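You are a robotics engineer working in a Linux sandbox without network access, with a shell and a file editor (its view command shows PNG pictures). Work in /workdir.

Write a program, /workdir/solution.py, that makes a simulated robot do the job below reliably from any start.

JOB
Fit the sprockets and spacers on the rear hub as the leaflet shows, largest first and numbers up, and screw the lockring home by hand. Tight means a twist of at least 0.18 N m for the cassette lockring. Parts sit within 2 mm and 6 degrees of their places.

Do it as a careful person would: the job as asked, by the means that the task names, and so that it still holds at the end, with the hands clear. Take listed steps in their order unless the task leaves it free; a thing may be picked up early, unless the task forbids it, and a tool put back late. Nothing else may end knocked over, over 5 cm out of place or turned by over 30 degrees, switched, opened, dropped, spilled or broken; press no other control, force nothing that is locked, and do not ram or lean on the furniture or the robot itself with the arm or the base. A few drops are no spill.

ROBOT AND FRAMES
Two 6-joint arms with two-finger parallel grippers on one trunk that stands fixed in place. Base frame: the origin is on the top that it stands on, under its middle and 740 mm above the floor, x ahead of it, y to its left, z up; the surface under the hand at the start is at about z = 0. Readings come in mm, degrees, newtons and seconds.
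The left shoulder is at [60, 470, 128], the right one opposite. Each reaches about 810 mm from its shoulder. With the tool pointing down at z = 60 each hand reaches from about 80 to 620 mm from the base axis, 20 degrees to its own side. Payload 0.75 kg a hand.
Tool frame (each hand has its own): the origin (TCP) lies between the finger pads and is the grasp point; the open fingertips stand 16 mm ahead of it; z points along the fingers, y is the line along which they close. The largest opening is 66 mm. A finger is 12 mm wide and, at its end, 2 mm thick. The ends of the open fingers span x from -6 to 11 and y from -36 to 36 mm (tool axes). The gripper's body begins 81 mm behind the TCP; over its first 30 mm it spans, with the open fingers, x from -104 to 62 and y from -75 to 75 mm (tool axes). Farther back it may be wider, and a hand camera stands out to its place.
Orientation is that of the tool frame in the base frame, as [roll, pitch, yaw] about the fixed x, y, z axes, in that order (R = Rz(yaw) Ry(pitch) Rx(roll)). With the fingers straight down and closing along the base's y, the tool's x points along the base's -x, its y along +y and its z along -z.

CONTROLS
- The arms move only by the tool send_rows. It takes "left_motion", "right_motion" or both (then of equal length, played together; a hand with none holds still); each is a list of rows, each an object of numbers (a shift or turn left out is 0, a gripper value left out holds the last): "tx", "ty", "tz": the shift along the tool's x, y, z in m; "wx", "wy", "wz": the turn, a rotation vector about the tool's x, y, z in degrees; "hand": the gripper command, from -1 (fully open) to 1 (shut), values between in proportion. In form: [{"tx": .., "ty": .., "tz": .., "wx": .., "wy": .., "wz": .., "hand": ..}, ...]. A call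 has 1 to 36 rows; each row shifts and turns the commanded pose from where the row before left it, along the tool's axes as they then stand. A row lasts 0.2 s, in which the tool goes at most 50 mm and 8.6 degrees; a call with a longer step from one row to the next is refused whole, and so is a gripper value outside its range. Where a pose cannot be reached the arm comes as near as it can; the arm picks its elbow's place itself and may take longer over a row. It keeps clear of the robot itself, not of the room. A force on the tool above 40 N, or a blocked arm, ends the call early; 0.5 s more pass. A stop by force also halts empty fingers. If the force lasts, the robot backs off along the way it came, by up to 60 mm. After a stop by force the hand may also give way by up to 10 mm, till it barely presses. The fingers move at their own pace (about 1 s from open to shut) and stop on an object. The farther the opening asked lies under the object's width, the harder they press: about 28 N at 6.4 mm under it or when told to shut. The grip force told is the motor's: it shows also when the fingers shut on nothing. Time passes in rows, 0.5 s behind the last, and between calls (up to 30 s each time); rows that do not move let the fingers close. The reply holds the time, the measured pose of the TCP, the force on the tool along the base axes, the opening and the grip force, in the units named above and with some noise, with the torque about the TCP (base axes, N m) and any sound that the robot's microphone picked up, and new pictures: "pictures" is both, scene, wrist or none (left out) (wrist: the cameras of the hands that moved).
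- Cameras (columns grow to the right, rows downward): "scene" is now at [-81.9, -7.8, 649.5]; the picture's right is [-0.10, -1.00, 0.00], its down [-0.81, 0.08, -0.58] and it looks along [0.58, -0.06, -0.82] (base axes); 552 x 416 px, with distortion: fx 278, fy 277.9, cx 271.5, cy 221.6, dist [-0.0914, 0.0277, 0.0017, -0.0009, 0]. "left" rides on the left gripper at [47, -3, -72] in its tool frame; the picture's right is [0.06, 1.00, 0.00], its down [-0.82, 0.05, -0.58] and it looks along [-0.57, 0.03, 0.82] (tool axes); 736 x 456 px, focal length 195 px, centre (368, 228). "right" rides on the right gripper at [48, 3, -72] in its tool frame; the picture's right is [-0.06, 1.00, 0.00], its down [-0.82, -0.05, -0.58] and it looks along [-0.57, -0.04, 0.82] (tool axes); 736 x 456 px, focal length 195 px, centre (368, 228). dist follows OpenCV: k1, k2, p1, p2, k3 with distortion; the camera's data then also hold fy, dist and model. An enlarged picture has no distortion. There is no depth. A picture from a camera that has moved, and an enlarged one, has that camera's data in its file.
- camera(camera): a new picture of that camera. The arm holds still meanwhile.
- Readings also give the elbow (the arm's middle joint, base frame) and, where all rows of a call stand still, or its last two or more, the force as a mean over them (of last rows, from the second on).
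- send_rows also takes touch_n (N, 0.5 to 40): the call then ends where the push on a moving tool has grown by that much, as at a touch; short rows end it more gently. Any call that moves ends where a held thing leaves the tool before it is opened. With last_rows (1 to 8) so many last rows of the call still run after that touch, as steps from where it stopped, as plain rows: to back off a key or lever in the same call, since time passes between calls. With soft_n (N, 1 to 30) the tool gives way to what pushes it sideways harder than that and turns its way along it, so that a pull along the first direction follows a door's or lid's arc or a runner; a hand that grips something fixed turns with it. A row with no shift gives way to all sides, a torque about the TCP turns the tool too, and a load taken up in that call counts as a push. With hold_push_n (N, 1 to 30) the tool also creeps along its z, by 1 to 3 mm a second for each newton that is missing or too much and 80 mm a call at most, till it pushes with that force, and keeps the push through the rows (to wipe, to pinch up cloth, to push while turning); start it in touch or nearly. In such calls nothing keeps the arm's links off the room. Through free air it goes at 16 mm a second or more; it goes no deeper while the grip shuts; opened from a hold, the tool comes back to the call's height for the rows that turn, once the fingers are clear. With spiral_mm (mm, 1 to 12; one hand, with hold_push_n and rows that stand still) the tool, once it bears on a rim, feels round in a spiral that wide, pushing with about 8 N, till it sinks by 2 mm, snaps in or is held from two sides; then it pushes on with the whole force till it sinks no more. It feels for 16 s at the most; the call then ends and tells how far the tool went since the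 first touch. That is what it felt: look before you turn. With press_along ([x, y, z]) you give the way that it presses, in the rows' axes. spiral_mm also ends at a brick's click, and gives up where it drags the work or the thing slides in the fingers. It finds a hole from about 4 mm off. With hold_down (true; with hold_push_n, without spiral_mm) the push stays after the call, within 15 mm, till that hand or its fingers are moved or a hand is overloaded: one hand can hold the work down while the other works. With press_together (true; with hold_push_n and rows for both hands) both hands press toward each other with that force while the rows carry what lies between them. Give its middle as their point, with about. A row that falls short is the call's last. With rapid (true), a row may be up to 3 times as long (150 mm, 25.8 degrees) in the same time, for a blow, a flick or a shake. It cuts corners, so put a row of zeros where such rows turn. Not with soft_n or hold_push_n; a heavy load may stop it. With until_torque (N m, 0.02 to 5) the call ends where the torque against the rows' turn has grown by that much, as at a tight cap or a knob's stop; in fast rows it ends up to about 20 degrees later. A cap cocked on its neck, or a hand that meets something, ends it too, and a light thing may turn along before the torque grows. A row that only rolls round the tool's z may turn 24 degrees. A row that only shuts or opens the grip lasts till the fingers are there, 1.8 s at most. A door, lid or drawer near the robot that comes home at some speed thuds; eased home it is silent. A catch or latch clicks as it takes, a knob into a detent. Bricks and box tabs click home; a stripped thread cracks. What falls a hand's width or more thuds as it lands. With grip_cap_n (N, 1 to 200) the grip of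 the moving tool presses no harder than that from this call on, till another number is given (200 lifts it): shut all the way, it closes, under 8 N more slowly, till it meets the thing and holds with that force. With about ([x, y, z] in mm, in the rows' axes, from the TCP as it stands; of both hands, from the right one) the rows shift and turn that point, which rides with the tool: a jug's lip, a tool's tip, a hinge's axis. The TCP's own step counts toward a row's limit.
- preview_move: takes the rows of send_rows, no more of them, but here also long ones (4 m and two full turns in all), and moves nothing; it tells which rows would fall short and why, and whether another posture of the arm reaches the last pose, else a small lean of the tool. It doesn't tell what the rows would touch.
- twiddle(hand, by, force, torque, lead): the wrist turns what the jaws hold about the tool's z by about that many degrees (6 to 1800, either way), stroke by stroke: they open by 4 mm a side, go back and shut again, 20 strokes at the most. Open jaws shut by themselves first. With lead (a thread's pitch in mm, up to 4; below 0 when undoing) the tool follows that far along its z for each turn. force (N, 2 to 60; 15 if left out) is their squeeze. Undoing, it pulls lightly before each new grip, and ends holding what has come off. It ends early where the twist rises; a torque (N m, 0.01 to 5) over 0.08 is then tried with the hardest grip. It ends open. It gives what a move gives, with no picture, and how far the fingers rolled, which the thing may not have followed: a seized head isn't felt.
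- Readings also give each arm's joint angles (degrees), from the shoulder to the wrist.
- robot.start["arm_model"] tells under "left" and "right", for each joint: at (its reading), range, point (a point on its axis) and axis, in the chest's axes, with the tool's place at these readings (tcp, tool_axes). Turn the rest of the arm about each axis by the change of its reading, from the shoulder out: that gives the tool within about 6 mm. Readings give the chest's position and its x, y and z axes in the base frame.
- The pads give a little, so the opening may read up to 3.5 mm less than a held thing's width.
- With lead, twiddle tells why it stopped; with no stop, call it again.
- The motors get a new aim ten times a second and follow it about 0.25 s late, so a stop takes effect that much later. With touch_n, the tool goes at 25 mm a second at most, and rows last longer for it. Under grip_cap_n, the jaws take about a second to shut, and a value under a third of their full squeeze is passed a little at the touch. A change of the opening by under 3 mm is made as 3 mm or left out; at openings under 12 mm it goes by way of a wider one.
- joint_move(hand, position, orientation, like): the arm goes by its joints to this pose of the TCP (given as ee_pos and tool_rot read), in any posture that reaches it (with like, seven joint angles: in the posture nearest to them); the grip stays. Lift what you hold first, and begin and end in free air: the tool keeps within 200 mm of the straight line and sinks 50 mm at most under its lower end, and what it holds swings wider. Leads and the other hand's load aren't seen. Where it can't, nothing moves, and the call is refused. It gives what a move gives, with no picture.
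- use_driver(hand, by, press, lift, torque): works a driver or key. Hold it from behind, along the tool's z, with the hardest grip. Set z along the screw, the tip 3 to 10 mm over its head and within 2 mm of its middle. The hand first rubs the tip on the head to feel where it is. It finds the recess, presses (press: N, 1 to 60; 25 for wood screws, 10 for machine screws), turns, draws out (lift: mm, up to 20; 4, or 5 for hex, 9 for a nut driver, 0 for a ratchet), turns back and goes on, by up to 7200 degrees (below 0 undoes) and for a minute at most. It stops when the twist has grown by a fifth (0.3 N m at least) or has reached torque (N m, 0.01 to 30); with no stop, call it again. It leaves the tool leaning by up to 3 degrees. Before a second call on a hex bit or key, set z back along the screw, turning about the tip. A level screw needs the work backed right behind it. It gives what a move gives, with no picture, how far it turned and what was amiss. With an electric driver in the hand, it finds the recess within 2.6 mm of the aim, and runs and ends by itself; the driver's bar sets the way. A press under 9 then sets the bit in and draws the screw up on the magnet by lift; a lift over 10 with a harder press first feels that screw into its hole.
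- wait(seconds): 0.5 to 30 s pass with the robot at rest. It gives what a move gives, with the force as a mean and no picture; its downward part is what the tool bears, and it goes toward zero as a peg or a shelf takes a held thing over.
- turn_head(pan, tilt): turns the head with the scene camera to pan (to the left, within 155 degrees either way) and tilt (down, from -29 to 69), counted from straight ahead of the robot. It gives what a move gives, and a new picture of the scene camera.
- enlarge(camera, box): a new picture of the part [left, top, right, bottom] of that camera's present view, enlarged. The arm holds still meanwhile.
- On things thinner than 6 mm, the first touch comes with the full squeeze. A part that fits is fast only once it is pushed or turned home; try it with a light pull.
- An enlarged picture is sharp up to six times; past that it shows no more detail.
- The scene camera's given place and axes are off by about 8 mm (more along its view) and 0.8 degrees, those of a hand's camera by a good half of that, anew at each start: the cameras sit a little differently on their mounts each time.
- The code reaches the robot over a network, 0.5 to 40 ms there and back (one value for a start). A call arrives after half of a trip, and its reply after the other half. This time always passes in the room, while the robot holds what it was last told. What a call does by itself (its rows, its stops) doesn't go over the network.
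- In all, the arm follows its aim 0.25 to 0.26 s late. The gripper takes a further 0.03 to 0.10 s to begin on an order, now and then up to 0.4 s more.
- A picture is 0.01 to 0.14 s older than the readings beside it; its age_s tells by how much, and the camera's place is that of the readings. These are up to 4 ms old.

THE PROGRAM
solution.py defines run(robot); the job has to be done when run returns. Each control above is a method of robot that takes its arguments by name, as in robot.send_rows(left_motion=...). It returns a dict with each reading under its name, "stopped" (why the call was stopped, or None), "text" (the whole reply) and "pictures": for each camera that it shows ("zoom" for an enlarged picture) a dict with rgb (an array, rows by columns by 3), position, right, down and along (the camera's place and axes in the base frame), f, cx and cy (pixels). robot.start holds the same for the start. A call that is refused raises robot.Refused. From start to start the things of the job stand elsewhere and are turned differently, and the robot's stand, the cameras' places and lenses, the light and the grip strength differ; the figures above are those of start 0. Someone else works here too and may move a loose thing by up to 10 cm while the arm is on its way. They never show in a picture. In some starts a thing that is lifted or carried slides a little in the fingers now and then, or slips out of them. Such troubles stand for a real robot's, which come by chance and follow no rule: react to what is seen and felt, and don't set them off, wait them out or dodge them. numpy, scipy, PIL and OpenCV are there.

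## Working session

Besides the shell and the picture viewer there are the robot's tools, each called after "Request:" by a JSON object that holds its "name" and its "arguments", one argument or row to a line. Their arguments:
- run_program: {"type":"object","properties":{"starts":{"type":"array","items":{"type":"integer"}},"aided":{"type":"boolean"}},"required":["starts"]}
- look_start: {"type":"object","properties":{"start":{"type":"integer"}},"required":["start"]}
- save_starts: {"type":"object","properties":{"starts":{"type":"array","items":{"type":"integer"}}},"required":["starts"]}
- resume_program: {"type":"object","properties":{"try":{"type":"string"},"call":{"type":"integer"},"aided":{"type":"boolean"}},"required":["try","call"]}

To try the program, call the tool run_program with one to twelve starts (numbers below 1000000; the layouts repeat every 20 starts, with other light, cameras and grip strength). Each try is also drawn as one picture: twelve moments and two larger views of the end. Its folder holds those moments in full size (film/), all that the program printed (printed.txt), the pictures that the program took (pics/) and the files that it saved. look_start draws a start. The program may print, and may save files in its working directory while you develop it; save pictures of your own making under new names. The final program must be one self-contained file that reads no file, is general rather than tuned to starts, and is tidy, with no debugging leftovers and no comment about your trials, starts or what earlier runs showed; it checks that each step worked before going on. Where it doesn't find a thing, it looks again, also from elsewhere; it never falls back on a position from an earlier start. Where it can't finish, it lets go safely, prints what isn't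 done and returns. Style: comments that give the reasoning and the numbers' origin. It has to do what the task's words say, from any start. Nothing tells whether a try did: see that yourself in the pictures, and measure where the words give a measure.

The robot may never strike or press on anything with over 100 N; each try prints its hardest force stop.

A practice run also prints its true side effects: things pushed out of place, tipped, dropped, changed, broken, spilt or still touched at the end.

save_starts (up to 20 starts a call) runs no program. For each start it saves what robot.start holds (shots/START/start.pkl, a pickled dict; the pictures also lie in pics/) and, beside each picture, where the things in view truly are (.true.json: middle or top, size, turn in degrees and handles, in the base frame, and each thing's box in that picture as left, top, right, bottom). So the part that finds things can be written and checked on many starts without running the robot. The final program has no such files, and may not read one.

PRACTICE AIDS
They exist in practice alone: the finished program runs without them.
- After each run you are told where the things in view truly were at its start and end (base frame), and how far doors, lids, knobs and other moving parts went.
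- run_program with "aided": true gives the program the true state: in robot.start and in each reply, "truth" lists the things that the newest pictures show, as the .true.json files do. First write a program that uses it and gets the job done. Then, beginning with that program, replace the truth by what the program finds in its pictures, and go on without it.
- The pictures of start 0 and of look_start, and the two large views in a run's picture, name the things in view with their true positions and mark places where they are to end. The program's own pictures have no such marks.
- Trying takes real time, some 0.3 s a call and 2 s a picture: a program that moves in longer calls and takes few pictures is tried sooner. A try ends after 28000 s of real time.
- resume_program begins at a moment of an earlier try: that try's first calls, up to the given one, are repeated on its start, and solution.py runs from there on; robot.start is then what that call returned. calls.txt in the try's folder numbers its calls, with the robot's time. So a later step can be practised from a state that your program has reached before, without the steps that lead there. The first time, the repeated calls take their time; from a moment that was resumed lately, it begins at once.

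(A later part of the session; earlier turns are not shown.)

```bash
cd /workdir && cat src/f_parts.py src/g_see.py
```

```text
# ---------------------------------------------------------------------------
# The parts and the ways to hold them
# ---------------------------------------------------------------------------

class Grip:
    """A way to take a ring.

    The tool's point `pad` (x, z) goes to the ring's point `hold` (along the hand's heading,
    across it, up); by default that is the fingertips' lowest corner.  The shut fingers then
    stand `width` apart.  `play` is how much lower and higher the ring may safely sit in them.
    """

    def __init__(self, hold, width, lean, camera_ahead=True, pad=None, play=(-2.5, 2.2), wedged=False):
        x, z = pad or (-1.7 if camera_ahead else 8.3, TIP)
        self.pad = np.array([x, 0, z])
        self.tool = pose(hold, hand_axes(0, lean * DEG, camera_ahead)) @ pose(-self.pad)
        self.width, self.play, self.wedged = width, play, wedged
        self.side, self.depth = np.sign(hold[1]), -hold[2]
        self.open = min(width + 11, 66)

    def at(self, ring, heading, ahead=0.0, above=0.0):
        """The tool's pose at a ring, or so far ahead of and above that."""
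        return ring @ flat_pose(0, 0, 0, heading - yaw_of(ring)) @ flat_pose(ahead, 0, above) @ self.tool

    def release(self, arm, above):
        """Open the fingers and take them off the ring."""
        arm.grip(self.open)
        for way in [(8, 0, 0)] * self.wedged + [(0, 0, above)]:
            arm.move(arm.tool() @ inverse(self.tool) @ pose(way) @ self.tool, 10)

    def fingers(self, tool):
        """Points on the ends of the open fingers."""
        return apply(tool, [(3, side * self.open / 2, z) for side in (-1, 1) for z in (TIP, self.pad[2])])


class Hold:
    """A ring in the fingers; `ring` is its pose in the tool's frame."""

    def __init__(self, grip, ring, heading):
        self.grip, self.bearing, self.taken_at = grip, heading - yaw_of(ring), ring[2, 3]
        self.ring = self.meant = inverse(grip.at(ring, heading)) @ ring
        # A ring goes over a post tilted.  Held by its wall, it has that side high, so that
        # pressing down levels it; held across, it has the side away from the hand high.
        self.way = flat_pose(0, 0, 0, self.bearing + grip.side * 90 * DEG)

    def holds(self, arm):
        """Whether the fingers stand as far apart as they should with the ring between them."""
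        return abs(arm.opening - self.grip.width) < min(4.0, 0.6 * self.grip.width)

    def over(self, post, ahead, across, above, tilt):
        """The tool pose that holds the ring so far from a post's top; `ahead` is toward its high side."""
        ring = post @ self.way @ pose((ahead, across, above), turn((0, -tilt * DEG, 0))) @ inverse(self.way)
        return ring @ inverse(self.ring)

    def against(self, post, tool):
        """The ring's pose against a post, in those same directions."""
        return inverse(post @ self.way) @ tool @ self.ring @ self.way


BORE = 16.8  # the mean radius of the bores


class Part:
    """A ring-shaped part; its origin is the middle of its underside.

    `sides` holds the edges of its top and of its underside, outline first, and `rough` circles that fit it at any turn.
    `radius` is that of its top and `reach` its greatest.  `home` is where it is laid
    out and `seat` the height at which it belongs on the hub.  `boss` is how far a collar
    or thread stands out under its rim.  If it lies upside down, `flipped` is set and
    `pose` is the one that puts the rim where it is.
    """

    teeth = boss = 0

    def __init__(self, name, radius, thickness, home, seat, grip):
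        self.name, self.thickness, self.seat, self.grip = name, thickness, seat, grip
        self.radius = self.reach = radius
        self.home = self.pose = flat_pose(*home)
        self.side = "left" if home[1] >= 0 else "right"
        self.hold, self.flipped = None, False
        self.fetches = []  # where the fingertips have gone for it after it strayed

    @property
    def shape(self):
        return self.sides[-1 if self.flipped else 0]

    def reversal(self):
        """The motion that turns it over and leaves its rim in place."""
        return pose(UP * (self.thickness + self.boss), np.diag([-1, 1, -1]))

    def post(self, place, turned):
        """The pose for it at a place.  Sprockets are laid out in line with the hub's
        splines and keep that turn; a plain ring may take any."""
        return flat_pose(*place, 0.0 if self.teeth else turned)

    def underside(self):
        return np.vstack([circle(self.reach - 3, 0, 12).points, circle(BORE + 2, 0, 8).points])

    def stray_grips(self):
        """Grips with one finger in the bore and one outside; the shallower ones work on the bare mat."""
        wall = self.radius - BORE
        return [Grip((lean / 9 - 5, side * (BORE + wall / 2), low), wall - 1, lean, camera_ahead)
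                for low in {self.thickness - 5, max(self.thickness - 5, -1)}
                for lean in (3, 18, 33) for side in (-1, 1) for camera_ahead in (True, False)]


class Sprocket(Part):
    def __init__(self, name, count, thickness, peg, seat, grip, boss=0):
        pitch = 6.35 / np.sin(np.pi / count)  # the radius of the pitch circle
        super().__init__(name, pitch + 0.4, thickness, (*peg, RIB_TOP), seat, grip)
        self.teeth, self.boss = count, boss
        self.sides = [[teeth(count, thickness, 2), bore(z)] for z in (thickness, thickness + boss)]
        self.rough = [circle(radius, thickness, points, hole=hole, tint=tint) for tint in (greyness, None)
                      for radius, points, hole in ((pitch - 0.9, 24, False), (BORE, 12, True))]


class Cluster(Sprocket):
    """The three largest sprockets, of 28, 24 and 21 teeth, which are joined."""

    def __init__(self, peg, seat):
        # They are too wide for the hand and are taken by their wall, the inner finger
        # 5 mm down the bore.  That leaves 7 mm of the bore free for the hub.
        super().__init__("sprocket cluster", 21, 12.2, peg, seat, Grip((-4.8, 29.3, 7.4), 27.5, 8, play=(-1.2, 3)))
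        self.reach = 59
        self.sides = [[teeth(28, 2.2, 2.2), teeth(21, 12.2, 0), bore(12.2)]]
        self.rough.append(circle(55.8, 2.2, 24, tint=greyness))


class Spacer(Part):
    def __init__(self, name, peg, seat):
        super().__init__(name, 20.85, 2.8, (*peg, RIB_TOP), seat, Grip((-1.5, 0, -4.2), 40.4, 24))
        self.sides = [[circle(20.85, 2.8, 72, tint=redness, wall=2.8),
                       circle(17.6, 2.8, 72, hole=True, tint=redness, wall=2.8)]]
        self.rough = [circle(22.5, 2.8, 24, tint=redness), circle(16.0, 2.8, 24, hole=True, tint=redness)]


class Lockring(Part):
    boss = 7

    def __init__(self, place, seat):
        # It is held upright and on the axis of the wrist, which turns it.
        super().__init__("lockring", 19.6, 13.5, (*place, BOARD_TOP), seat, Grip((0, 0, 9.5), 37.6, 0, False, (0, TIP)))
        self.sides = [[circle(19.6, 13.4, 60), circle(10.5, 13.5, 48, hole=True)],
                      [circle(19.6, 13.4, 24), circle(10.4, 20.5, 36, hole=True), circle(13.75, 20.5, 72)]]
        self.rough = [circle(19.6, 13.4, 24, tint=goldness), circle(10.5, 13.4, 16, hole=True)]

    def stray_grips(self):
        return [Grip((lean / 9 - 5, 0, 8), 37.6, lean, camera_ahead)
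                for lean in (3, 18, 33) for camera_ahead in (True, False)]


def cassette():
    """The parts in the leaflet's order.  The hand leans so that its camera looks down on them."""
    # The 17-tooth is 70 mm across, 4 more than the hand opens.  The open fingers reach past its
    # middle and are drawn back until it wedges between their rear edges.
    wedge = Grip((4.5, 0, -1.5), 65, 35, pad=(-8.4, -3), wedged=True)
    return [Cluster(PEGS[0], 122),
            Spacer("first spacer", PEGS[1], 134),
            Sprocket("17-tooth sprocket", 17, 2, PEGS[2], 137, wedge),
            Spacer("second spacer", PEGS[3], 139),
            Sprocket("15-tooth sprocket", 15, 2, PEGS[4], 142, Grip((-1.5, 0, -4.5), 61.7, 28)),
            Spacer("third spacer", PEGS[5], 144),
            Sprocket("13-tooth sprocket", 13, 2, PEGS[6], 147, Grip((-1.5, 0, -4.2), 53.8, 28)),
            # The fingertips must stay above the collar's foot, or they stand on the 13-tooth.
            Sprocket("collared sprocket", 11, 5, PEGS[7], 149, Grip((-1.5, 0, 0.8), 45.8, 28, play=(-1.2, 1.7)), 3),
            Lockring((-82, 0), 147)]


class Relief:
    """How high the board and the things on it stand, on a grid of millimetres, with 2 to spare."""

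    def __init__(self, parts, board):
        discs = [(HUB_PLACE, 30, 116), (HUB_PLACE, 17.5, HUB_TOP)]  # the flanges and the splines
        for place, radius in (((0, 0, 0), 55), ((60, 470, 0), 100), ((60, -470, 0), 100)):  # trunk and shoulders
            discs.append((apply(inverse(board), place)[:2], radius, 400))
        for peg in PEGS:
            discs += [(peg, 22, RIB_TOP), (peg, 15, PEG_TOP)]
        for part in parts:
            x, y, z = part.pose[:3, 3]
            discs += [((x, y), part.reach, z + min(part.thickness, 7.2)), ((x, y), part.radius, z + part.thickness)]
        x, y = np.ogrid[-700:700, -700:700]
        self.tops = np.where(x > 200, 265.0, 0.0) + 0 * y  # the leaflet stands behind the board
        vise = [(HUB_PLACE, (51, 61), 38), (HUB_PLACE, (42, 52), 48)]  # its frame and its foot
        for (u, v), half, top in [((0, 0), BOARD_HALF, BOARD_TOP)] + vise:
            self.tops = np.maximum(self.tops, top * ((np.abs(x - u) < half[0]) & (np.abs(y - v) < half[1])))
        for (u, v), radius, top in discs:
            self.tops = np.maximum(self.tops, top * (np.hypot(x - u, y - v) < radius + 2))

    def under(self, points):
        cells = np.clip(np.rint(points[..., :2]).astype(int) + 700, 0, 1399)
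        return self.tops[cells[..., 0], cells[..., 1]]

    def clearance(self, tool, opening):
        """How far the hand stays clear.  Its tips may touch; farther up it should keep some way off."""
        sections = [(16, (-2, 8.5), (0, 3)), (0, (-7.5, 12), (0, 9)), (-18, (-14, 0, 15), (0, 17)),
                    (-35, (-21, 0, 19), (0, 26)), (-60, (-24, 0, 24), (0, 24, 47))]
        fingers = [(x, side * (opening / 2 + y), z)
                   for z, xs, ys in sections for x in xs for y in ys for side in (-1, 1)]
        # The gripper's body is a cross: the fingers' rail, a block on one side and the camera on the other.
        rail = [(x, y, -81) for x in np.linspace(-28, 28, 5) for y in np.linspace(-75, 75, 11)]
        block = [(x, y, -81) for x in np.linspace(-104, -40, 6) for y in np.linspace(-26, 26, 5)]
        camera = [(x, y, -60) for x in (38, 52, 66) for y in (-16, 0, 16)]
        hand = np.array(fingers + rail + block + camera)
        points = apply(tool, hand)
        return np.min(points[:, 2] - self.under(points) - np.clip(0.15 * (TIP - hand[:, 2]), 0, 8) + 3)


# ---------------------------------------------------------------------------
# Seeing the parts.  A right fit finds 50 to 95 % of its edge points, a wrong one under 40.
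# ---------------------------------------------------------------------------

REACHES = (3, 2, 1.2, 0.7, 0.4, 0.4)


def apart(A, B):
    """The level distance between two poses, or between a stack of poses and one."""
    return np.linalg.norm(A[..., :2, 3] - B[:2, 3], axis=-1)


def likeliest(view, shape, poses, slack, count=1):
    """The poses that score best, with a slack in mm."""
    pixels = max(1.0, slack * view.scale(poses[len(poses) // 2, :3, 3]))
    return poses[np.argsort(-view.score(shape, poses, pixels))[:count]]


def scattered(centre, doubt, count):
    """Motions that scatter a thing at random round the pose `centre`."""
    twists = np.random.default_rng(0).normal(size=(count, 6)) * doubt
    poses = np.tile(np.eye(4), (count, 1, 1))
    poses[:, :3, :3], poses[:, :3, 3] = Rotation.from_rotvec(twists[:, 3:]).as_matrix(), twists[:, :3]
    return centre @ poses @ inverse(centre)


def best_of(fits):
    return max(fits, key=lambda fit: fit.found)


def see_hub(view, hub):
    """The hub's place, if its nut shows: the vise slides by a millimetre or so in its frame."""
    shifts = np.arange(-2.4, 2.5, 0.3)
    start, = likeliest(view, NUT, np.array([flat_pose(x, y, 0) @ hub for x in shifts for y in shifts]), 0.0)
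    fit = Fit([(view, NUT)], start, spread((0.5, 0.5, 0.1), (0.01, 0.01, 1)), (0.4, 0.3))
    note(view, NUT, fit, 'hub')  # dbg
    return flat_pose(*fit.pose[:2, 3], HUB_TOP) if fit.share > 0.35 else hub


def see_at_home(view, part):
    """Fit a part that lies level in its place, give or take its play on the peg."""
    shifts = np.arange(-4, 4.1)
    turns = yaw_of(part.pose) + np.arange(-9, 10, 3) * DEG if part.teeth else (0.0,)
    poses = np.array([part.home @ flat_pose(x, y, 0, a) for x in shifts for y in shifts for a in turns])
    start, = likeliest(view, part.sides[0], poses, 0.6)
    return Fit([(view, part.sides[0])], start, spread((3, 3, 0.7), (0.5, 0.5, 5)), REACHES[2:])


def see_on_hub(view, part, hub):
    """Fit a part that sits level on the hub, at any height.  The hub fills the bore, so that is left out."""
    shape = part.shape if isinstance(part, Lockring) else part.shape[:-1]
    # A toothed outline is easily mistaken for those under it, so it is only tried on the hub's axis.
    shifts = (0.0,) if part.teeth else np.arange(-2, 2.1, 0.5)
    poses = np.array([flat_pose(x, y, z - HUB_TOP) @ hub
                      for x in shifts for y in shifts for z in np.arange(part.seat - 1, HUB_TOP + 2)])
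    return best_of(Fit([(view, shape)], start, spread((1, 1, 3), 3), REACHES[2:])
                   for start in likeliest(view, shape, poses, 0.3, 3))


def see_in_hand(view, part, guess, pad):
    """Fit a held part, which may have slid, or swung about the finger pads."""
    def fit_from(start):
        return Fit([(view, part.shape)], start, spread(3, 6), REACHES)
    near = fit_from(guess)
    if near.share > 0.7:
        return near
    starts = list(likeliest(view, part.shape, scattered(pad, spread((2, 1, 2), (6, 8, 3)), 4000) @ guess, 0.8, 5))
    if part.teeth:
        starts += [guess @ flat_pose(0, 0, 0, a * DEG) for a in (-16, -12, -8, -4, 4, 8, 12, 16)]
    other = best_of(map(fit_from, starts))
    # A ring looks much the same at the mirrored tilt, so another pose must be clearly better.
    return other if other.found > 1.2 * near.found else near


def see_anyhow(view, part, poses):
    """Fit a part at any tilt and turn, from the likeliest of many rough poses."""
    top = part.sides[0]

    def fit_from(start, shape):
        return Fit([(view, shape)], start, spread(5, 10), REACHES)
    fits = []
    for start in likeliest(view, part.rough, poses, 3.2, 8):
        start = Fit([(view, part.rough if part.teeth else top)], start, spread(6, 12), (5, 4, 3)).pose
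        if part.teeth:
            turns = np.array([flat_pose(0, 0, 0, a * DEG) for a in np.arange(0, 54, 1.5)])
            start, = likeliest(view, top[:-1], start @ turns, 1.0)
        fits.append(fit_from(start, top))
    fit = best_of(fits)
    if part.teeth:
        # The teeth fit at every pitch; the nine notches of the bore tell which is right.
        turns = np.array([flat_pose(0, 0, 0, k * 2 * np.pi / part.teeth) for k in range(part.teeth)])
        fits = [fit_from(start, top) for start in likeliest(view, top, fit.pose @ turns, 0.3, 6)]
        # Where the pattern repeats, the part has most likely turned least.
        fit = max(fits, key=lambda fit: fit.found - 2 * abs(wrapped(yaw_of(fit.pose) - yaw_of(part.pose))))
    return fit


def see_hanging(view, part, hub):
    """Fit a part that has not gone down over the splines and hangs on their top, more or less askew."""
    fits = [see_anyhow(view, part, scattered(hub, spread(mm, (tilt, tilt, 0)), 6000) @ hub)
            for mm, tilt in ((4, 9), (7, 25))]
    # Plain circles lose a small sprocket among the larger ones under it, so its teeth are tried too.
    poses = scattered(hub, spread(1.5, 6), 8000) @ hub
    starts = likeliest(view, part.shape, poses, 0.8, 8)
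    return best_of(fits + [Fit([(view, part.shape)], start, spread(3, 6), REACHES) for start in starts])


def see_number(view, part, T):
    """How plainly a number shows on a sprocket's face, its angle from where it belongs, and how much is in view."""
    root = part.radius - 4.5  # just inside the gaps between the teeth
    x, y = np.meshgrid(*[np.arange(-root, root, 0.25)] * 2)
    face = (np.hypot(x, y) > 18.4) & (np.hypot(x, y) < root)
    pixels = view.project(apply(T, np.dstack([x, y, part.thickness + 0 * x])))
    seen = face & view.shows(pixels)
    light = (seen * np.log(view.colour(pixels).mean(-1) + 10)).astype(np.float32)
    # Its strokes are dark and under 1.5 mm wide, and it fills some 5 mm square, toward -x.
    strokes = seen * cv2.morphologyEx(light, cv2.MORPH_BLACKHAT, np.ones((7, 7)))
    plainness = cv2.blur(np.clip(strokes - 0.04, 0, 0.2), (20, 20))
    at = np.unravel_index(plainness.argmax(), plainness.shape)
    return plainness[at], np.arctan2(-y[at], -x[at]), seen.sum() / face.sum()


def see_side(view, part, fit):
    """From a fit of the part's top: a better fit, and whether it lies upside down (as before, if that does not show).

    A number also tells which tooth is which.
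    """
    if part.boss:
        starts = [fit.pose @ flat_pose(0, 0, z) for z in (0, -part.boss, part.boss)]
        tops, undersides = ([Fit([(view, shape)], start, spread(3, 4), REACHES[2:]) for start in starts]
                            for shape in part.sides)
        upright, flipped = best_of([fit] + tops), best_of(undersides)
        log('  upright %d flipped %d' % (upright.found, flipped.found))  # dbg
        # Upside down, the underside's edges find half as many points again as the top's.
        return (flipped, True) if flipped.found > 1.2 * upright.found else (upright, False)
    if part.teeth and not isinstance(part, Cluster):
        plainness, angle, in_view = see_number(view, part, fit.pose)
        log('  number %.3f at %.0f, in view %.2f' % (plainness, angle / DEG, in_view))  # dbg
        # A number scores 0.04 to 0.13 and a blank face under 0.01, or 0.04 with a finger and its shadow on it.
        if plainness > (0.02 if in_view > 0.95 else 0.05):
            fit.pose = fit.pose @ flat_pose(0, 0, 0, angle - wrapped(angle, 2 * np.pi / part.teeth))
            return fit, False
        if in_view > 0.95:
            return fit, True
    return fit, part.flipped


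def resting_poses(part, place, span, relief):
    """Poses in which a part may have come to rest round a place: flat, or leaning on something."""
    shifts = np.arange(-span, span + 1, 3.0)
    places = np.stack(np.meshgrid(shifts, shifts, 0.0), -1).reshape(-1, 3) + np.r_[place, 0]
    tilts = [(0, 0)] + [(tilt, way) for tilt in (12, 25, 40) for way in range(0, 360, 45)]
    stacks = []
    for tilt, way in tilts:
        poses = np.tile(pose(axes=turn(np.r_[polar(tilt * DEG, way * DEG), 0])), (len(places), 1, 1))
        points = apply(poses[0], part.underside())
        poses[:, :3, 3] = places
        poses[:, 2, 3] = np.max(relief.under(places[:, None] + points) - points[:, 2], 1)
        stacks.append(poses)
    # It may also have slid on along the mat, under the rim of another part.
    under = stacks[0].copy()
    under[:, 2, 3] = np.minimum(under[:, 2, 3], BOARD_TOP)
    return stacks + [under]


def changes(before, after, board, part):
    """Places where the head's camera sees something new of the part's size, the plainest first."""
    cell = 3.0
    x, y = np.meshgrid(np.arange(-400, 200, cell), np.arange(-550, 550, cell), indexing="ij")
    z = BOARD_TOP * ((np.abs(x) < BOARD_HALF[0] + 15) & (np.abs(y) < BOARD_HALF[1] + 10))
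    ground = apply(board, np.dstack([x, y, z]))
    (old, was_lit), (new, lit) = scene_colours(before, ground), scene_colours(after, ground)
    lit = cv2.erode((lit & was_lit).astype(np.uint8), np.ones((5, 5))) > 0
    new = new * np.median(old[lit] / np.maximum(new[lit], 1), 0)

    def novelty(cells):
        near = np.ones((cells, cells))
        return np.linalg.norm(new - np.clip(new, cv2.erode(old, near), cv2.dilate(old, near)), axis=-1)
    # A colour only counts as new if no cell near by had it.  Beside the board the arms show,
    # and they do not park exactly alike, so there "near by" is wider.
    step = np.where(z > 0, novelty(3), novelty(13))
    change = lit * np.clip(step / 30 - 0.25, 0, 1)
    # The place that the part has left has changed as well.
    eye = apply(inverse(board), after["position"])
    u, v, _ = eye + (part.home[:3, 3] - eye) * (eye[2] - BOARD_TOP) / (eye[2] - part.home[2, 3] - part.thickness / 2)
    change[np.hypot(x - u, y - v) < 1.15 * part.reach + 8] *= 0.15
    size = 2 * int(part.reach / cell + 1) + 1
    merit = cv2.filter2D(change, -1, cv2.getStructuringElement(cv2.MORPH_ELLIPSE, (size, size)).astype(float))
    places = []
    for _ in range(4):
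        at = np.unravel_index(merit.argmax(), merit.shape)
        places.append(np.array([x[at], y[at]]))
        log('   change', places[-1], '%.0f' % merit[at])  # dbg
        merit[np.hypot(x - x[at], y - y[at]) < part.reach + 15] = 0
    return places
```

```bash
cd /workdir && cat src/d_models.py src/e_cal.py src/b_vision.py
```

```text
# ---------------------------------------------------------------------------
# The work board and the parts, measured in enlarged pictures.  The board's frame
# has its origin under the board's middle, on the table, with x away from the robot.
# ---------------------------------------------------------------------------

BOARD_TOP = 30.0
BOARD_HALF = (130.0, 270.0)
PEG_TOP = 52.0
RIB_TOP = 48.0  # the parts rest on ribs round the pegs
PEGS = [(45, 175), (-80, 89), (60, -215), (-80, 157), (-65, -115), (-80, 225), (55, -110), (-65, -210)]
HUB_PLACE = (30.0, 0.0)
HUB_TOP = 153.0
SPLINE_PITCH = 40 * DEG

MAT = polygon(rectangle(129.6, 269.6) + (0.3, 0), BOARD_TOP, 5, 5, tint=blueness)
FRAME = polygon(rectangle(49.15, 59.15) + HUB_PLACE, 37.8, 4, 3, tint=lambda rgb: -blueness(rgb))
ROUGH_BOARD = [polygon(rectangle(*BOARD_HALF), BOARD_TOP, 18, 5, tint=blueness),
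               merged([circle(13.9, PEG_TOP, 7, peg, tint=woodiness) for peg in PEGS[1:]])]


def teeth(count, z, wall):
    """A sprocket's outline, for a 12.7 mm chain, with a gap toward -y."""
    tip = 6.35 / np.sin(np.pi / count) + 1.7

    def outline(u):
        depth = np.interp(np.abs(u - np.round(u)), [0, .06, .12, .18, .25, .32, .38, .44, .5],
                          [5.16, 4.97, 4.57, 3.62, 2.18, 0.93, 0.05, 0, 0])
        return np.c_[polar(tip - depth, (u / count - 0.25) * 2 * np.pi), z + 0 * u]
    u = np.add.outer(np.arange(count), [-.45, -.3, -.2, -.09, 0, .09, .2, .3, .45]).ravel()
    return Edges(outline(u), outline(u + 0.015) - outline(u - 0.015), wall=wall)


def bore(z):
    """The splined bore: nine notches, one toward -y."""
    points, along = [], []
    for notch in np.arange(9) * SPLINE_PITCH - np.pi / 2:
        for radius, degrees in ((17.44, -5), (17.44, 0), (17.44, 5), (16.25, 15), (16.25, 20), (16.25, 25)):
            points.append(polar(radius, notch + degrees * DEG))
            along.append(polar(1, notch + (degrees - 90) * DEG))
        for side in (-1, 1):
            points.append(polar(16.9, notch + side * 10.1 * DEG))
            along.append(polar(side, notch + side * 10.1 * DEG))
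    flat = np.zeros(len(points))
    return Edges(np.c_[points, flat + z], np.c_[along, flat])


def hexagon(apothem, z):
    return polygon(polar(apothem / np.cos(30 * DEG), (np.arange(6) * 60 - 90) * DEG), z, 0.8, 0.8)


# The axle's nut in the recess of the hub, from the middle of the hub's top.  It shows through a held ring.
NUT = [hexagon(5.65, -2.0), hexagon(6.52, -2.7)]


def scene_colours(picture, points):
    """The colours that the head's camera sees at points of the base frame, and where they tell anything."""
    seen = apply(inverse(camera_pose(picture)), points)
    flat = seen[..., :2] / np.maximum(seen[..., 2:], 1.0)
    square = np.minimum(np.sum(flat ** 2, -1, keepdims=True), 2.0)
    view, distortion = View(picture, np.eye(4)), picture["dist"]
    pixels = view.centre + view.focal * flat * (1 + distortion[0] * square + distortion[1] * square ** 2)
    rgb = view.colour(pixels)
    return rgb, view.shows(pixels) & (rgb.mean(-1) > 35)  # the arms are black


def find_board(picture):
    """How well the head's camera shows a blue board, and its pose in the base frame, to about 15 mm."""
    cell = 4.0
    x, y = np.meshgrid(np.arange(-100, 800, cell), np.arange(-600, 600, cell), indexing="ij")
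    rgb, lit = scene_colours(picture, np.dstack([x, y, BOARD_TOP + 0 * x]))
    blue = np.where(lit, np.where(blueness(rgb) > 0.3, 1.0, -1.0), 0.0).astype(np.float32)
    best = (0.0, None)
    u, v = np.meshgrid(*[np.arange(-85, 86) * cell] * 2, indexing="ij")
    for yaw in np.arange(-30, 31, 2) * DEG:
        beyond = np.maximum(np.abs(u * np.cos(yaw) + v * np.sin(yaw)) - BOARD_HALF[0],
                            np.abs(v * np.cos(yaw) - u * np.sin(yaw)) - BOARD_HALF[1])
        band = (-np.sign(beyond) * (np.abs(beyond) < 24)).astype(np.float32)
        merit = cv2.filter2D(blue, -1, band, borderType=cv2.BORDER_CONSTANT) / np.abs(band).sum()
        at = np.unravel_index(merit.argmax(), merit.shape)
        if merit[at] > best[0]:
            best = (merit[at], flat_pose(x[at], y[at], 0, yaw))
    return best


def fit_board(view, search):
    """Fit the mat and the vise's frame, first trying turns of the camera up to `search` degrees."""
    eye = view.camera[:3, 3]
    far = np.sum(np.cross(FRAME.along, UP) * (eye - FRAME.points), 1) < 0  # the near sides show their foot
    shape = [MAT, Edges(FRAME.points[far], FRAME.along[far], FRAME.tint)]
    view.hide([(HUB_PLACE[0] + x, HUB_PLACE[1] + y, z) for x in (-32, 32) for y in (-32, 32) for z in (40, HUB_TOP)])
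    if not search:
        return Fit([(view, shape)], np.eye(4), spread(40, 10), (2, 1, 1))
    steps = np.arange(-search, search + 0.1, 2) * DEG
    poses = np.array([view.camera @ pose((0, 0, z), turn((a, b, c))) @ inverse(view.camera)
                      for z in (-12, 0, 12) for a in steps for b in steps for c in steps])
    starts = poses[np.argsort(-view.score(ROUGH_BOARD, poses, 4.0))[:4]]
    fits = [Fit([(view, shape)], np.eye(4), spread(40, 10), (10, 6, 3, 1, 1), start) for start in starts]
    return max(fits, key=lambda fit: fit.found)


# ---------------------------------------------------------------------------
# Getting about, and calibrating a hand against the board
# ---------------------------------------------------------------------------

TRAVEL_HEIGHT = HUB_TOP + 27  # of the fingertips: clears the hub with a part in hand and a sagging arm


def aloft(tool):
    return raised(tool, max(0.0, TRAVEL_HEIGHT - tips_of(tool)[2]))


def azimuth(arm, place):
    """The direction from the arm's shoulder to a place."""
    x, y = np.asarray(place[:2]) - apply(inverse(arm.board), arm.pivots[0])[:2]
    return np.arctan2(y, x)


def overhead(arm, tool):
    """That pose, raised to the travel height.  Where the arm does not reach it, the hand leans a little."""
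    tool = aloft(tool)
    across = np.r_[polar(1, azimuth(arm, tips_of(tool)) - 90 * DEG), 0]
    leaning = [tips_at(tips_of(tool), turn(across * lean * DEG) @ tool[:3, :3]) for lean in (0, 6, -6, 12, -12, 18)]
    return next((goal for goal in leaning if arm.posture(goal) is not None), tool)


def rise(arm):
    if tips_of(arm.tool())[2] < TRAVEL_HEIGHT - 8:
        arm.move(overhead(arm, arm.tool()))


def travel(arm, goal, **options):
    """Go to a pose: straight if it is close by, else up, over everything and down."""
    if tips_of(goal)[2] >= TRAVEL_HEIGHT:
        goal = overhead(arm, goal)
    twist = twist_between(arm.tool(), goal)
    if np.linalg.norm(twist[:3]) > 45 or np.linalg.norm(twist[3:]) > 20 * DEG:
        q = arm.posture(overhead(arm, goal))
        if q is None:
            raise Trouble("the %s arm cannot reach that far" % arm.side)
        rise(arm)
        arm.go(arm.swing(q), **options)
    arm.move(goal, **options)


def settle(arm, goal, across, height):
    """Move slowly, and correct until the fingertips are within so many mm: the joints stick and slip."""
    for attempt in range(8):
        miss = tips_of(arm.tool()) - tips_of(goal)
        square = np.linalg.norm(twist_between(arm.tool(), goal)[3:]) < 2 * DEG
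        if square and np.linalg.norm(miss[:2]) < across and abs(miss[2]) < height:
            return
        if attempt and arm.force[2] > 9:
            break  # the fingers rest on something
        if attempt and square and np.linalg.norm(miss) < 6:
            # A height that is good enough is mostly left alone, or the elbow hunts up and down.
            arm.go([arm.trimmed(raised(goal, 0.7 * miss[2]) if abs(miss[2]) < height else goal)])
        else:
            arm.move(goal, 4)
    log('   not settled', tips_of(arm.tool()) - tips_of(goal), arm.force)  # dbg


def park(arm, camera_ahead=True):
    """Put the hand to its own side, high up and out of the other's way."""
    axes = hand_axes(-0.1 * arm.sign, 0.35, camera_ahead)
    rise(arm)
    arm.go(arm.swing(arm.posture(inverse(arm.board) @ pose((270, 280 * arm.sign, 230), axes))))


def reaches(arm, goals, room):
    return all(arm.room(arm.posture(goal)) > room for goal in goals)


def heading_for(arm, goals, preferred):
    """The heading near the preferred one that keeps the joints well off their limits at all `goals`."""
    def merit(heading):
        postures = [arm.posture(goal) for goal in goals(heading)]
        room = min(arm.room(q) for q in postures)
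        if room < 0:
            return -np.inf
        return min(room, 8 * DEG) - 0.2 * abs(heading - preferred)
    for span in (40, 176):
        best = max(preferred + np.arange(-span, span + 1, 8) * DEG, key=merit)
        if merit(best) > -np.inf:
            return best
    raise Trouble("the %s arm finds no posture" % arm.side)


# Where the left hand looks at the board from (mirrored for the right): the place of the
# fingertips, heading, lean, camera ahead.  They vary every joint over its working range.
STATIONS = [(-70, 120, 230, 10, 0, False), (-90, 170, 140, 60, -15, False), (-60, 110, 200, -60, 5, False),
            (-50, 40, 200, 0, 25, False), (-20, 40, 200, 30, 30, True), (-40, 170, 130, 40, 20, True),
            (20, 170, 140, 70, 0, True)]


def sight(arm, shot, search):
    """What a picture tells of the camera's pose against the board."""
    view = arm.view_from(*shot)
    fit = fit_board(view, search)
    log('   station share %.2f found %d' % (fit.share, fit.found))  # dbg
    return shot[1], inverse(fit.pose) @ view.camera, fit.root


def calibrate(arm):
    """Look at the board from several postures until the hand's true place is known.  True if it is."""
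    shots, pairs, sights = [], [], []
    arm.calibration = np.zeros_like(arm.calibration)
    for x, y, z, heading, lean, camera_ahead in STATIONS:
        place = (x, y * arm.sign, z)
        axes = hand_axes(azimuth(arm, place) + arm.sign * heading * DEG, lean * DEG, camera_ahead)
        q = arm.posture(tips_at(place, axes))
        if q is None:
            continue
        arm.go(arm.swing(q))
        picture = arm.robot.camera(camera=arm.side)["pictures"][arm.side]
        pairs.append((arm.reading, camera_pose(picture)))
        shots.append((picture, arm.joints_for(picture, arm.q), arm.opening))
        # The hand starts up to 6 degrees off; each picture narrows that down.
        sights.append(sight(arm, shots[-1], (8, 6, 4, 4, 2, 2, 2)[len(sights)]))
        arm.calibrate(sights)
    arm.reconcile(pairs)
    shots = [(picture, arm.joints_for(picture, q), opening) for picture, q, opening in shots]
    arm.calibrate([(shot[1], *seen[1:]) for shot, seen in zip(shots, sights)])
    # Fit all pictures again, from where the calibration now puts them.
    misses = arm.calibrate([sight(arm, shot, 0) for shot in shots])
    log(arm.side, 'calibrated', misses)  # dbg
    # Right fits agree to within some 6 standard deviations; a wrong edge is off by tens.
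    return len(misses) >= 5 and misses.max() < 15

# ---------------------------------------------------------------------------
# Pictures and edge fitting
# ---------------------------------------------------------------------------

def blueness(rgb):
    return 4 * (rgb[..., 2] - rgb[..., 0]) / (rgb.sum(-1) + 40)


def woodiness(rgb):
    return (rgb[..., 0] - rgb[..., 2] + 0.3 * rgb[..., 1]) / 130


def redness(rgb):
    return 3 * (rgb[..., 0] - rgb[..., 1]) / (rgb.sum(-1) + 40)


def greyness(rgb):
    return -4 * np.ptp(rgb, axis=-1) / (rgb.sum(-1) + 40)


def goldness(rgb):
    return 1.5 * (rgb[..., 0] + rgb[..., 1] - 2 * rgb[..., 2]) / (rgb.sum(-1) + 40)


class Edges:
    """Points on a thing's edges, in its own frame.

    `along` is the edge's direction, with the thing on its left as seen from the
    camera.  `tint` is a colour measure that is higher on the thing than beside
    it, or None where that depends on the background.  `wall` is how far the
    side goes down from the edge: where the side shows, its foot is the outline.
    """

    def __init__(self, points, along, tint=None, wall=0.0):
        self.points = np.array(points, float)
        self.along = along / np.linalg.norm(along, axis=1, keepdims=True)
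        self.tint, self.wall = tint, wall

    def outline(self, eye):
        """The points that make the outline for a camera at `eye`."""
        if not self.wall:
            return self.points
        shows = np.sum(np.cross(self.along, UP) * (eye - self.points), 1) > 0
        return self.points - np.outer(shows, UP * self.wall)


def circle(radius, z, count, centre=(0, 0), hole=False, **looks):
    angle = np.arange(count) * 2 * np.pi / count
    along = np.c_[-np.sin(angle), np.cos(angle), 0 * angle]
    return Edges(np.c_[polar(radius, angle) + centre, z + 0 * angle], -along if hole else along, **looks)


def polygon(corners, z, step, margin, **looks):
    """The sides of a counter-clockwise polygon, short of its corners by `margin`."""
    corners = np.c_[corners, np.full(len(corners), z)]
    points, along = [], []
    for a, b in zip(corners, np.roll(corners, -1, 0)):
        length = np.linalg.norm(b - a)
        for t in np.linspace(margin, length - margin, max(2, round(length / step))):
            points.append(a + (b - a) * t / length)
            along.append(b - a)
    return Edges(points, np.array(along), **looks)


def rectangle(x, y):
    return np.array([(-x, -y), (x, -y), (x, y), (-x, y)])


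def merged(edges):
    return Edges(np.vstack([e.points for e in edges]), np.vstack([e.along for e in edges]),
                 edges[0].tint, edges[0].wall)


class View:
    """A picture, with the pose of its camera in the frame of the board."""

    def __init__(self, picture, camera):
        self.rgb = np.asarray(picture["rgb"], np.float32)
        self.camera, self.focal = camera, picture["f"]
        self.centre = np.array([picture["cx"], picture["cy"]]) - 0.5
        self.size = np.array(self.rgb.shape[1::-1])
        self.hidden = np.zeros(self.rgb.shape[:2], np.float32)
        self.blurred = {}

    def pixels(self, in_camera):
        return self.centre + self.focal * in_camera[..., :2] / np.maximum(in_camera[..., 2:], 1.0)

    def project(self, points):
        return self.pixels(apply(inverse(self.camera), points))

    def scale(self, point):
        """Pixels per mm at a point."""
        return self.focal / max(apply(inverse(self.camera), point)[2], 20.0)

    @staticmethod
    def sample(image, pixels):
        flat = pixels.reshape(-1, 2).astype(np.float32)
        rows = np.vstack([flat, np.zeros((-len(flat) % 4096, 2), np.float32)]).reshape(-1, 4096, 2)
        values = cv2.remap(image, rows, None, cv2.INTER_LINEAR, borderMode=cv2.BORDER_REPLICATE)
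        return values.reshape(-1, *image.shape[2:])[:len(flat)].reshape(pixels.shape[:-1] + image.shape[2:])

    def colour(self, pixels, blur=0.8):
        if blur not in self.blurred:
            self.blurred[blur] = cv2.GaussianBlur(self.rgb, (0, 0), blur)
        return self.sample(self.blurred[blur], pixels)

    def shows(self, pixels, margin=2.0):
        inside = np.all((pixels > margin) & (pixels < self.size - 1 - margin), -1)
        return inside & (self.sample(self.hidden, pixels) < 0.01)

    def hide(self, corners):
        """Leave out what lies behind the convex body with these corners."""
        hull = cv2.convexHull(np.clip(self.project(corners), -9000, 9000).astype(np.int32))
        cv2.fillConvexPoly(self.hidden, hull, 1.0)

    def trace(self, points, along, poses):
        """Pixels and outward normals of edge points, for one pose or a stack of them."""
        T = inverse(self.camera) @ poses
        axes = np.swapaxes(T[..., :3, :3], -1, -2)
        in_camera = points @ axes + T[..., None, :3, 3]
        pixels = self.pixels(in_camera)
        way = self.pixels(in_camera + 0.01 * along @ axes) - pixels
        normals = way[..., ::-1] * [-1, 1] / (np.linalg.norm(way, axis=-1, keepdims=True) + 1e-12)
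        return pixels, normals, self.shows(pixels) & (in_camera[..., 2] > 15)

    def match(self, edges, T, reach):
        """For each edge point, the likeliest colour step within `reach` pixels across it."""
        points = edges.outline(apply(inverse(T), self.camera[:3, 3]))
        pixels, normals, visible = self.trace(points, edges.along, T)
        points, pixels, normals = points[visible], pixels[visible], normals[visible]
        if not len(points):
            return points, pixels, normals, 0
        across = np.arange(-np.ceil(reach) - 1, np.ceil(reach) + 1.1, 0.5)
        line = pixels[:, None] + across[:, None] * normals[:, None]
        colours = self.colour(line)
        step = np.linalg.norm(colours[:, 2:] - colours[:, :-2], axis=2)
        before, here, after = step[:, :-2], step[:, 1:-1], step[:, 2:]
        peak = (here >= before) & (here >= after) & (here > 4) & self.shows(line[:, 2:-2])
        merit = np.sqrt(here)
        if edges.tint:
            tint = edges.tint(colours)
            merit = np.sqrt(np.clip(tint[:, :-4] - tint[:, 4:], 0, None))
            peak &= merit > 0.2
        merit = peak * merit * np.exp(-0.5 * (across[2:-2] / reach) ** 2)
        best = np.arange(len(points)), merit.argmax(1)
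        curve = np.minimum(before[best] - 2 * here[best] + after[best], -1e-6)
        shift = across[best[1] + 2] + 0.25 * (before[best] - after[best]) / curve
        found = peak[best]
        return points[found], (pixels + shift[:, None] * normals)[found], normals[found], len(points)

    def score(self, shape, poses, slack):
        """How well each of many poses puts the shape on colour steps, give or take `slack` pixels."""
        total = 0.0
        for edges in shape:
            points = edges.outline(apply(inverse(poses[len(poses) // 2]), self.camera[:3, 3]))
            pixels, normals, visible = self.trace(points, edges.along, poses)
            blur = round(max(1.0, slack / 2))
            inner, outer = (self.colour(pixels + side * slack * normals, blur) for side in (-1, 1))
            if edges.tint:
                step = edges.tint(inner) - edges.tint(outer)
            else:
                step = np.linalg.norm(inner - outer, axis=-1) / 150
            total = total + np.sum(visible * np.clip(step, -0.1, 0.5), -1)
        return total


class Fit:
    """The pose at which a shape's edges meet those in the pictures.

    `sights` pairs views with shapes (lists of Edges), `doubt` is the spread of
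    the guess and `reaches` the narrowing search, in mm.  `share` is the part of
    the visible points that found their edge, `weight` the information matrix.
    """

    def __init__(self, sights, guess, doubt, reaches, start=None):
        T = guess if start is None else start
        for reach in reaches:
            matches, self.visible = [], 0
            for view, shape in sights:
                span = np.clip(reach * view.scale(T[:3, 3]), 2.0, 40.0)
                for edges in shape:
                    *match, visible = view.match(edges, T, span)
                    matches.append((view, max(0.4, 0.2 * span), *match))
                    self.visible += visible
            for _ in range(4):
                self.weight, self.found = np.zeros((6, 6)), 0
                pull = twist_between(guess, T) / doubt ** 2
                for view, noise, points, pixels, normals in matches:
                    to_camera = inverse(view.camera) @ T
                    seen = apply(to_camera, points)
                    miss = np.sum((view.pixels(seen) - pixels) * normals, 1)
                    slope = np.c_[normals, -np.sum(normals * seen[:, :2], 1) / seen[:, 2]]
                    slope = (slope * view.focal / seen[:, 2:]) @ to_camera[:3, :3]
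                    slope = np.c_[slope, np.cross(points, slope)]
                    # Neighbouring points err alike, so each counts as no better than a pixel.
                    trust = 1 / (1 + (miss / noise) ** 2) ** 2 / max(1.0, noise) ** 2
                    self.weight += slope.T @ (slope * trust[:, None])
                    pull += slope.T @ (miss * trust)
                    self.found += np.sum(np.abs(miss) < 0.8)
                T = nudged(T, -np.linalg.solve(self.weight + np.diag(doubt ** -2.0), pull))
        self.pose = T
        self.share = self.found / max(self.visible, 1)
        values, vectors = np.linalg.eigh(self.weight)
        self.root = np.sqrt(np.maximum(values, 0))[:, None] * vectors.T
```

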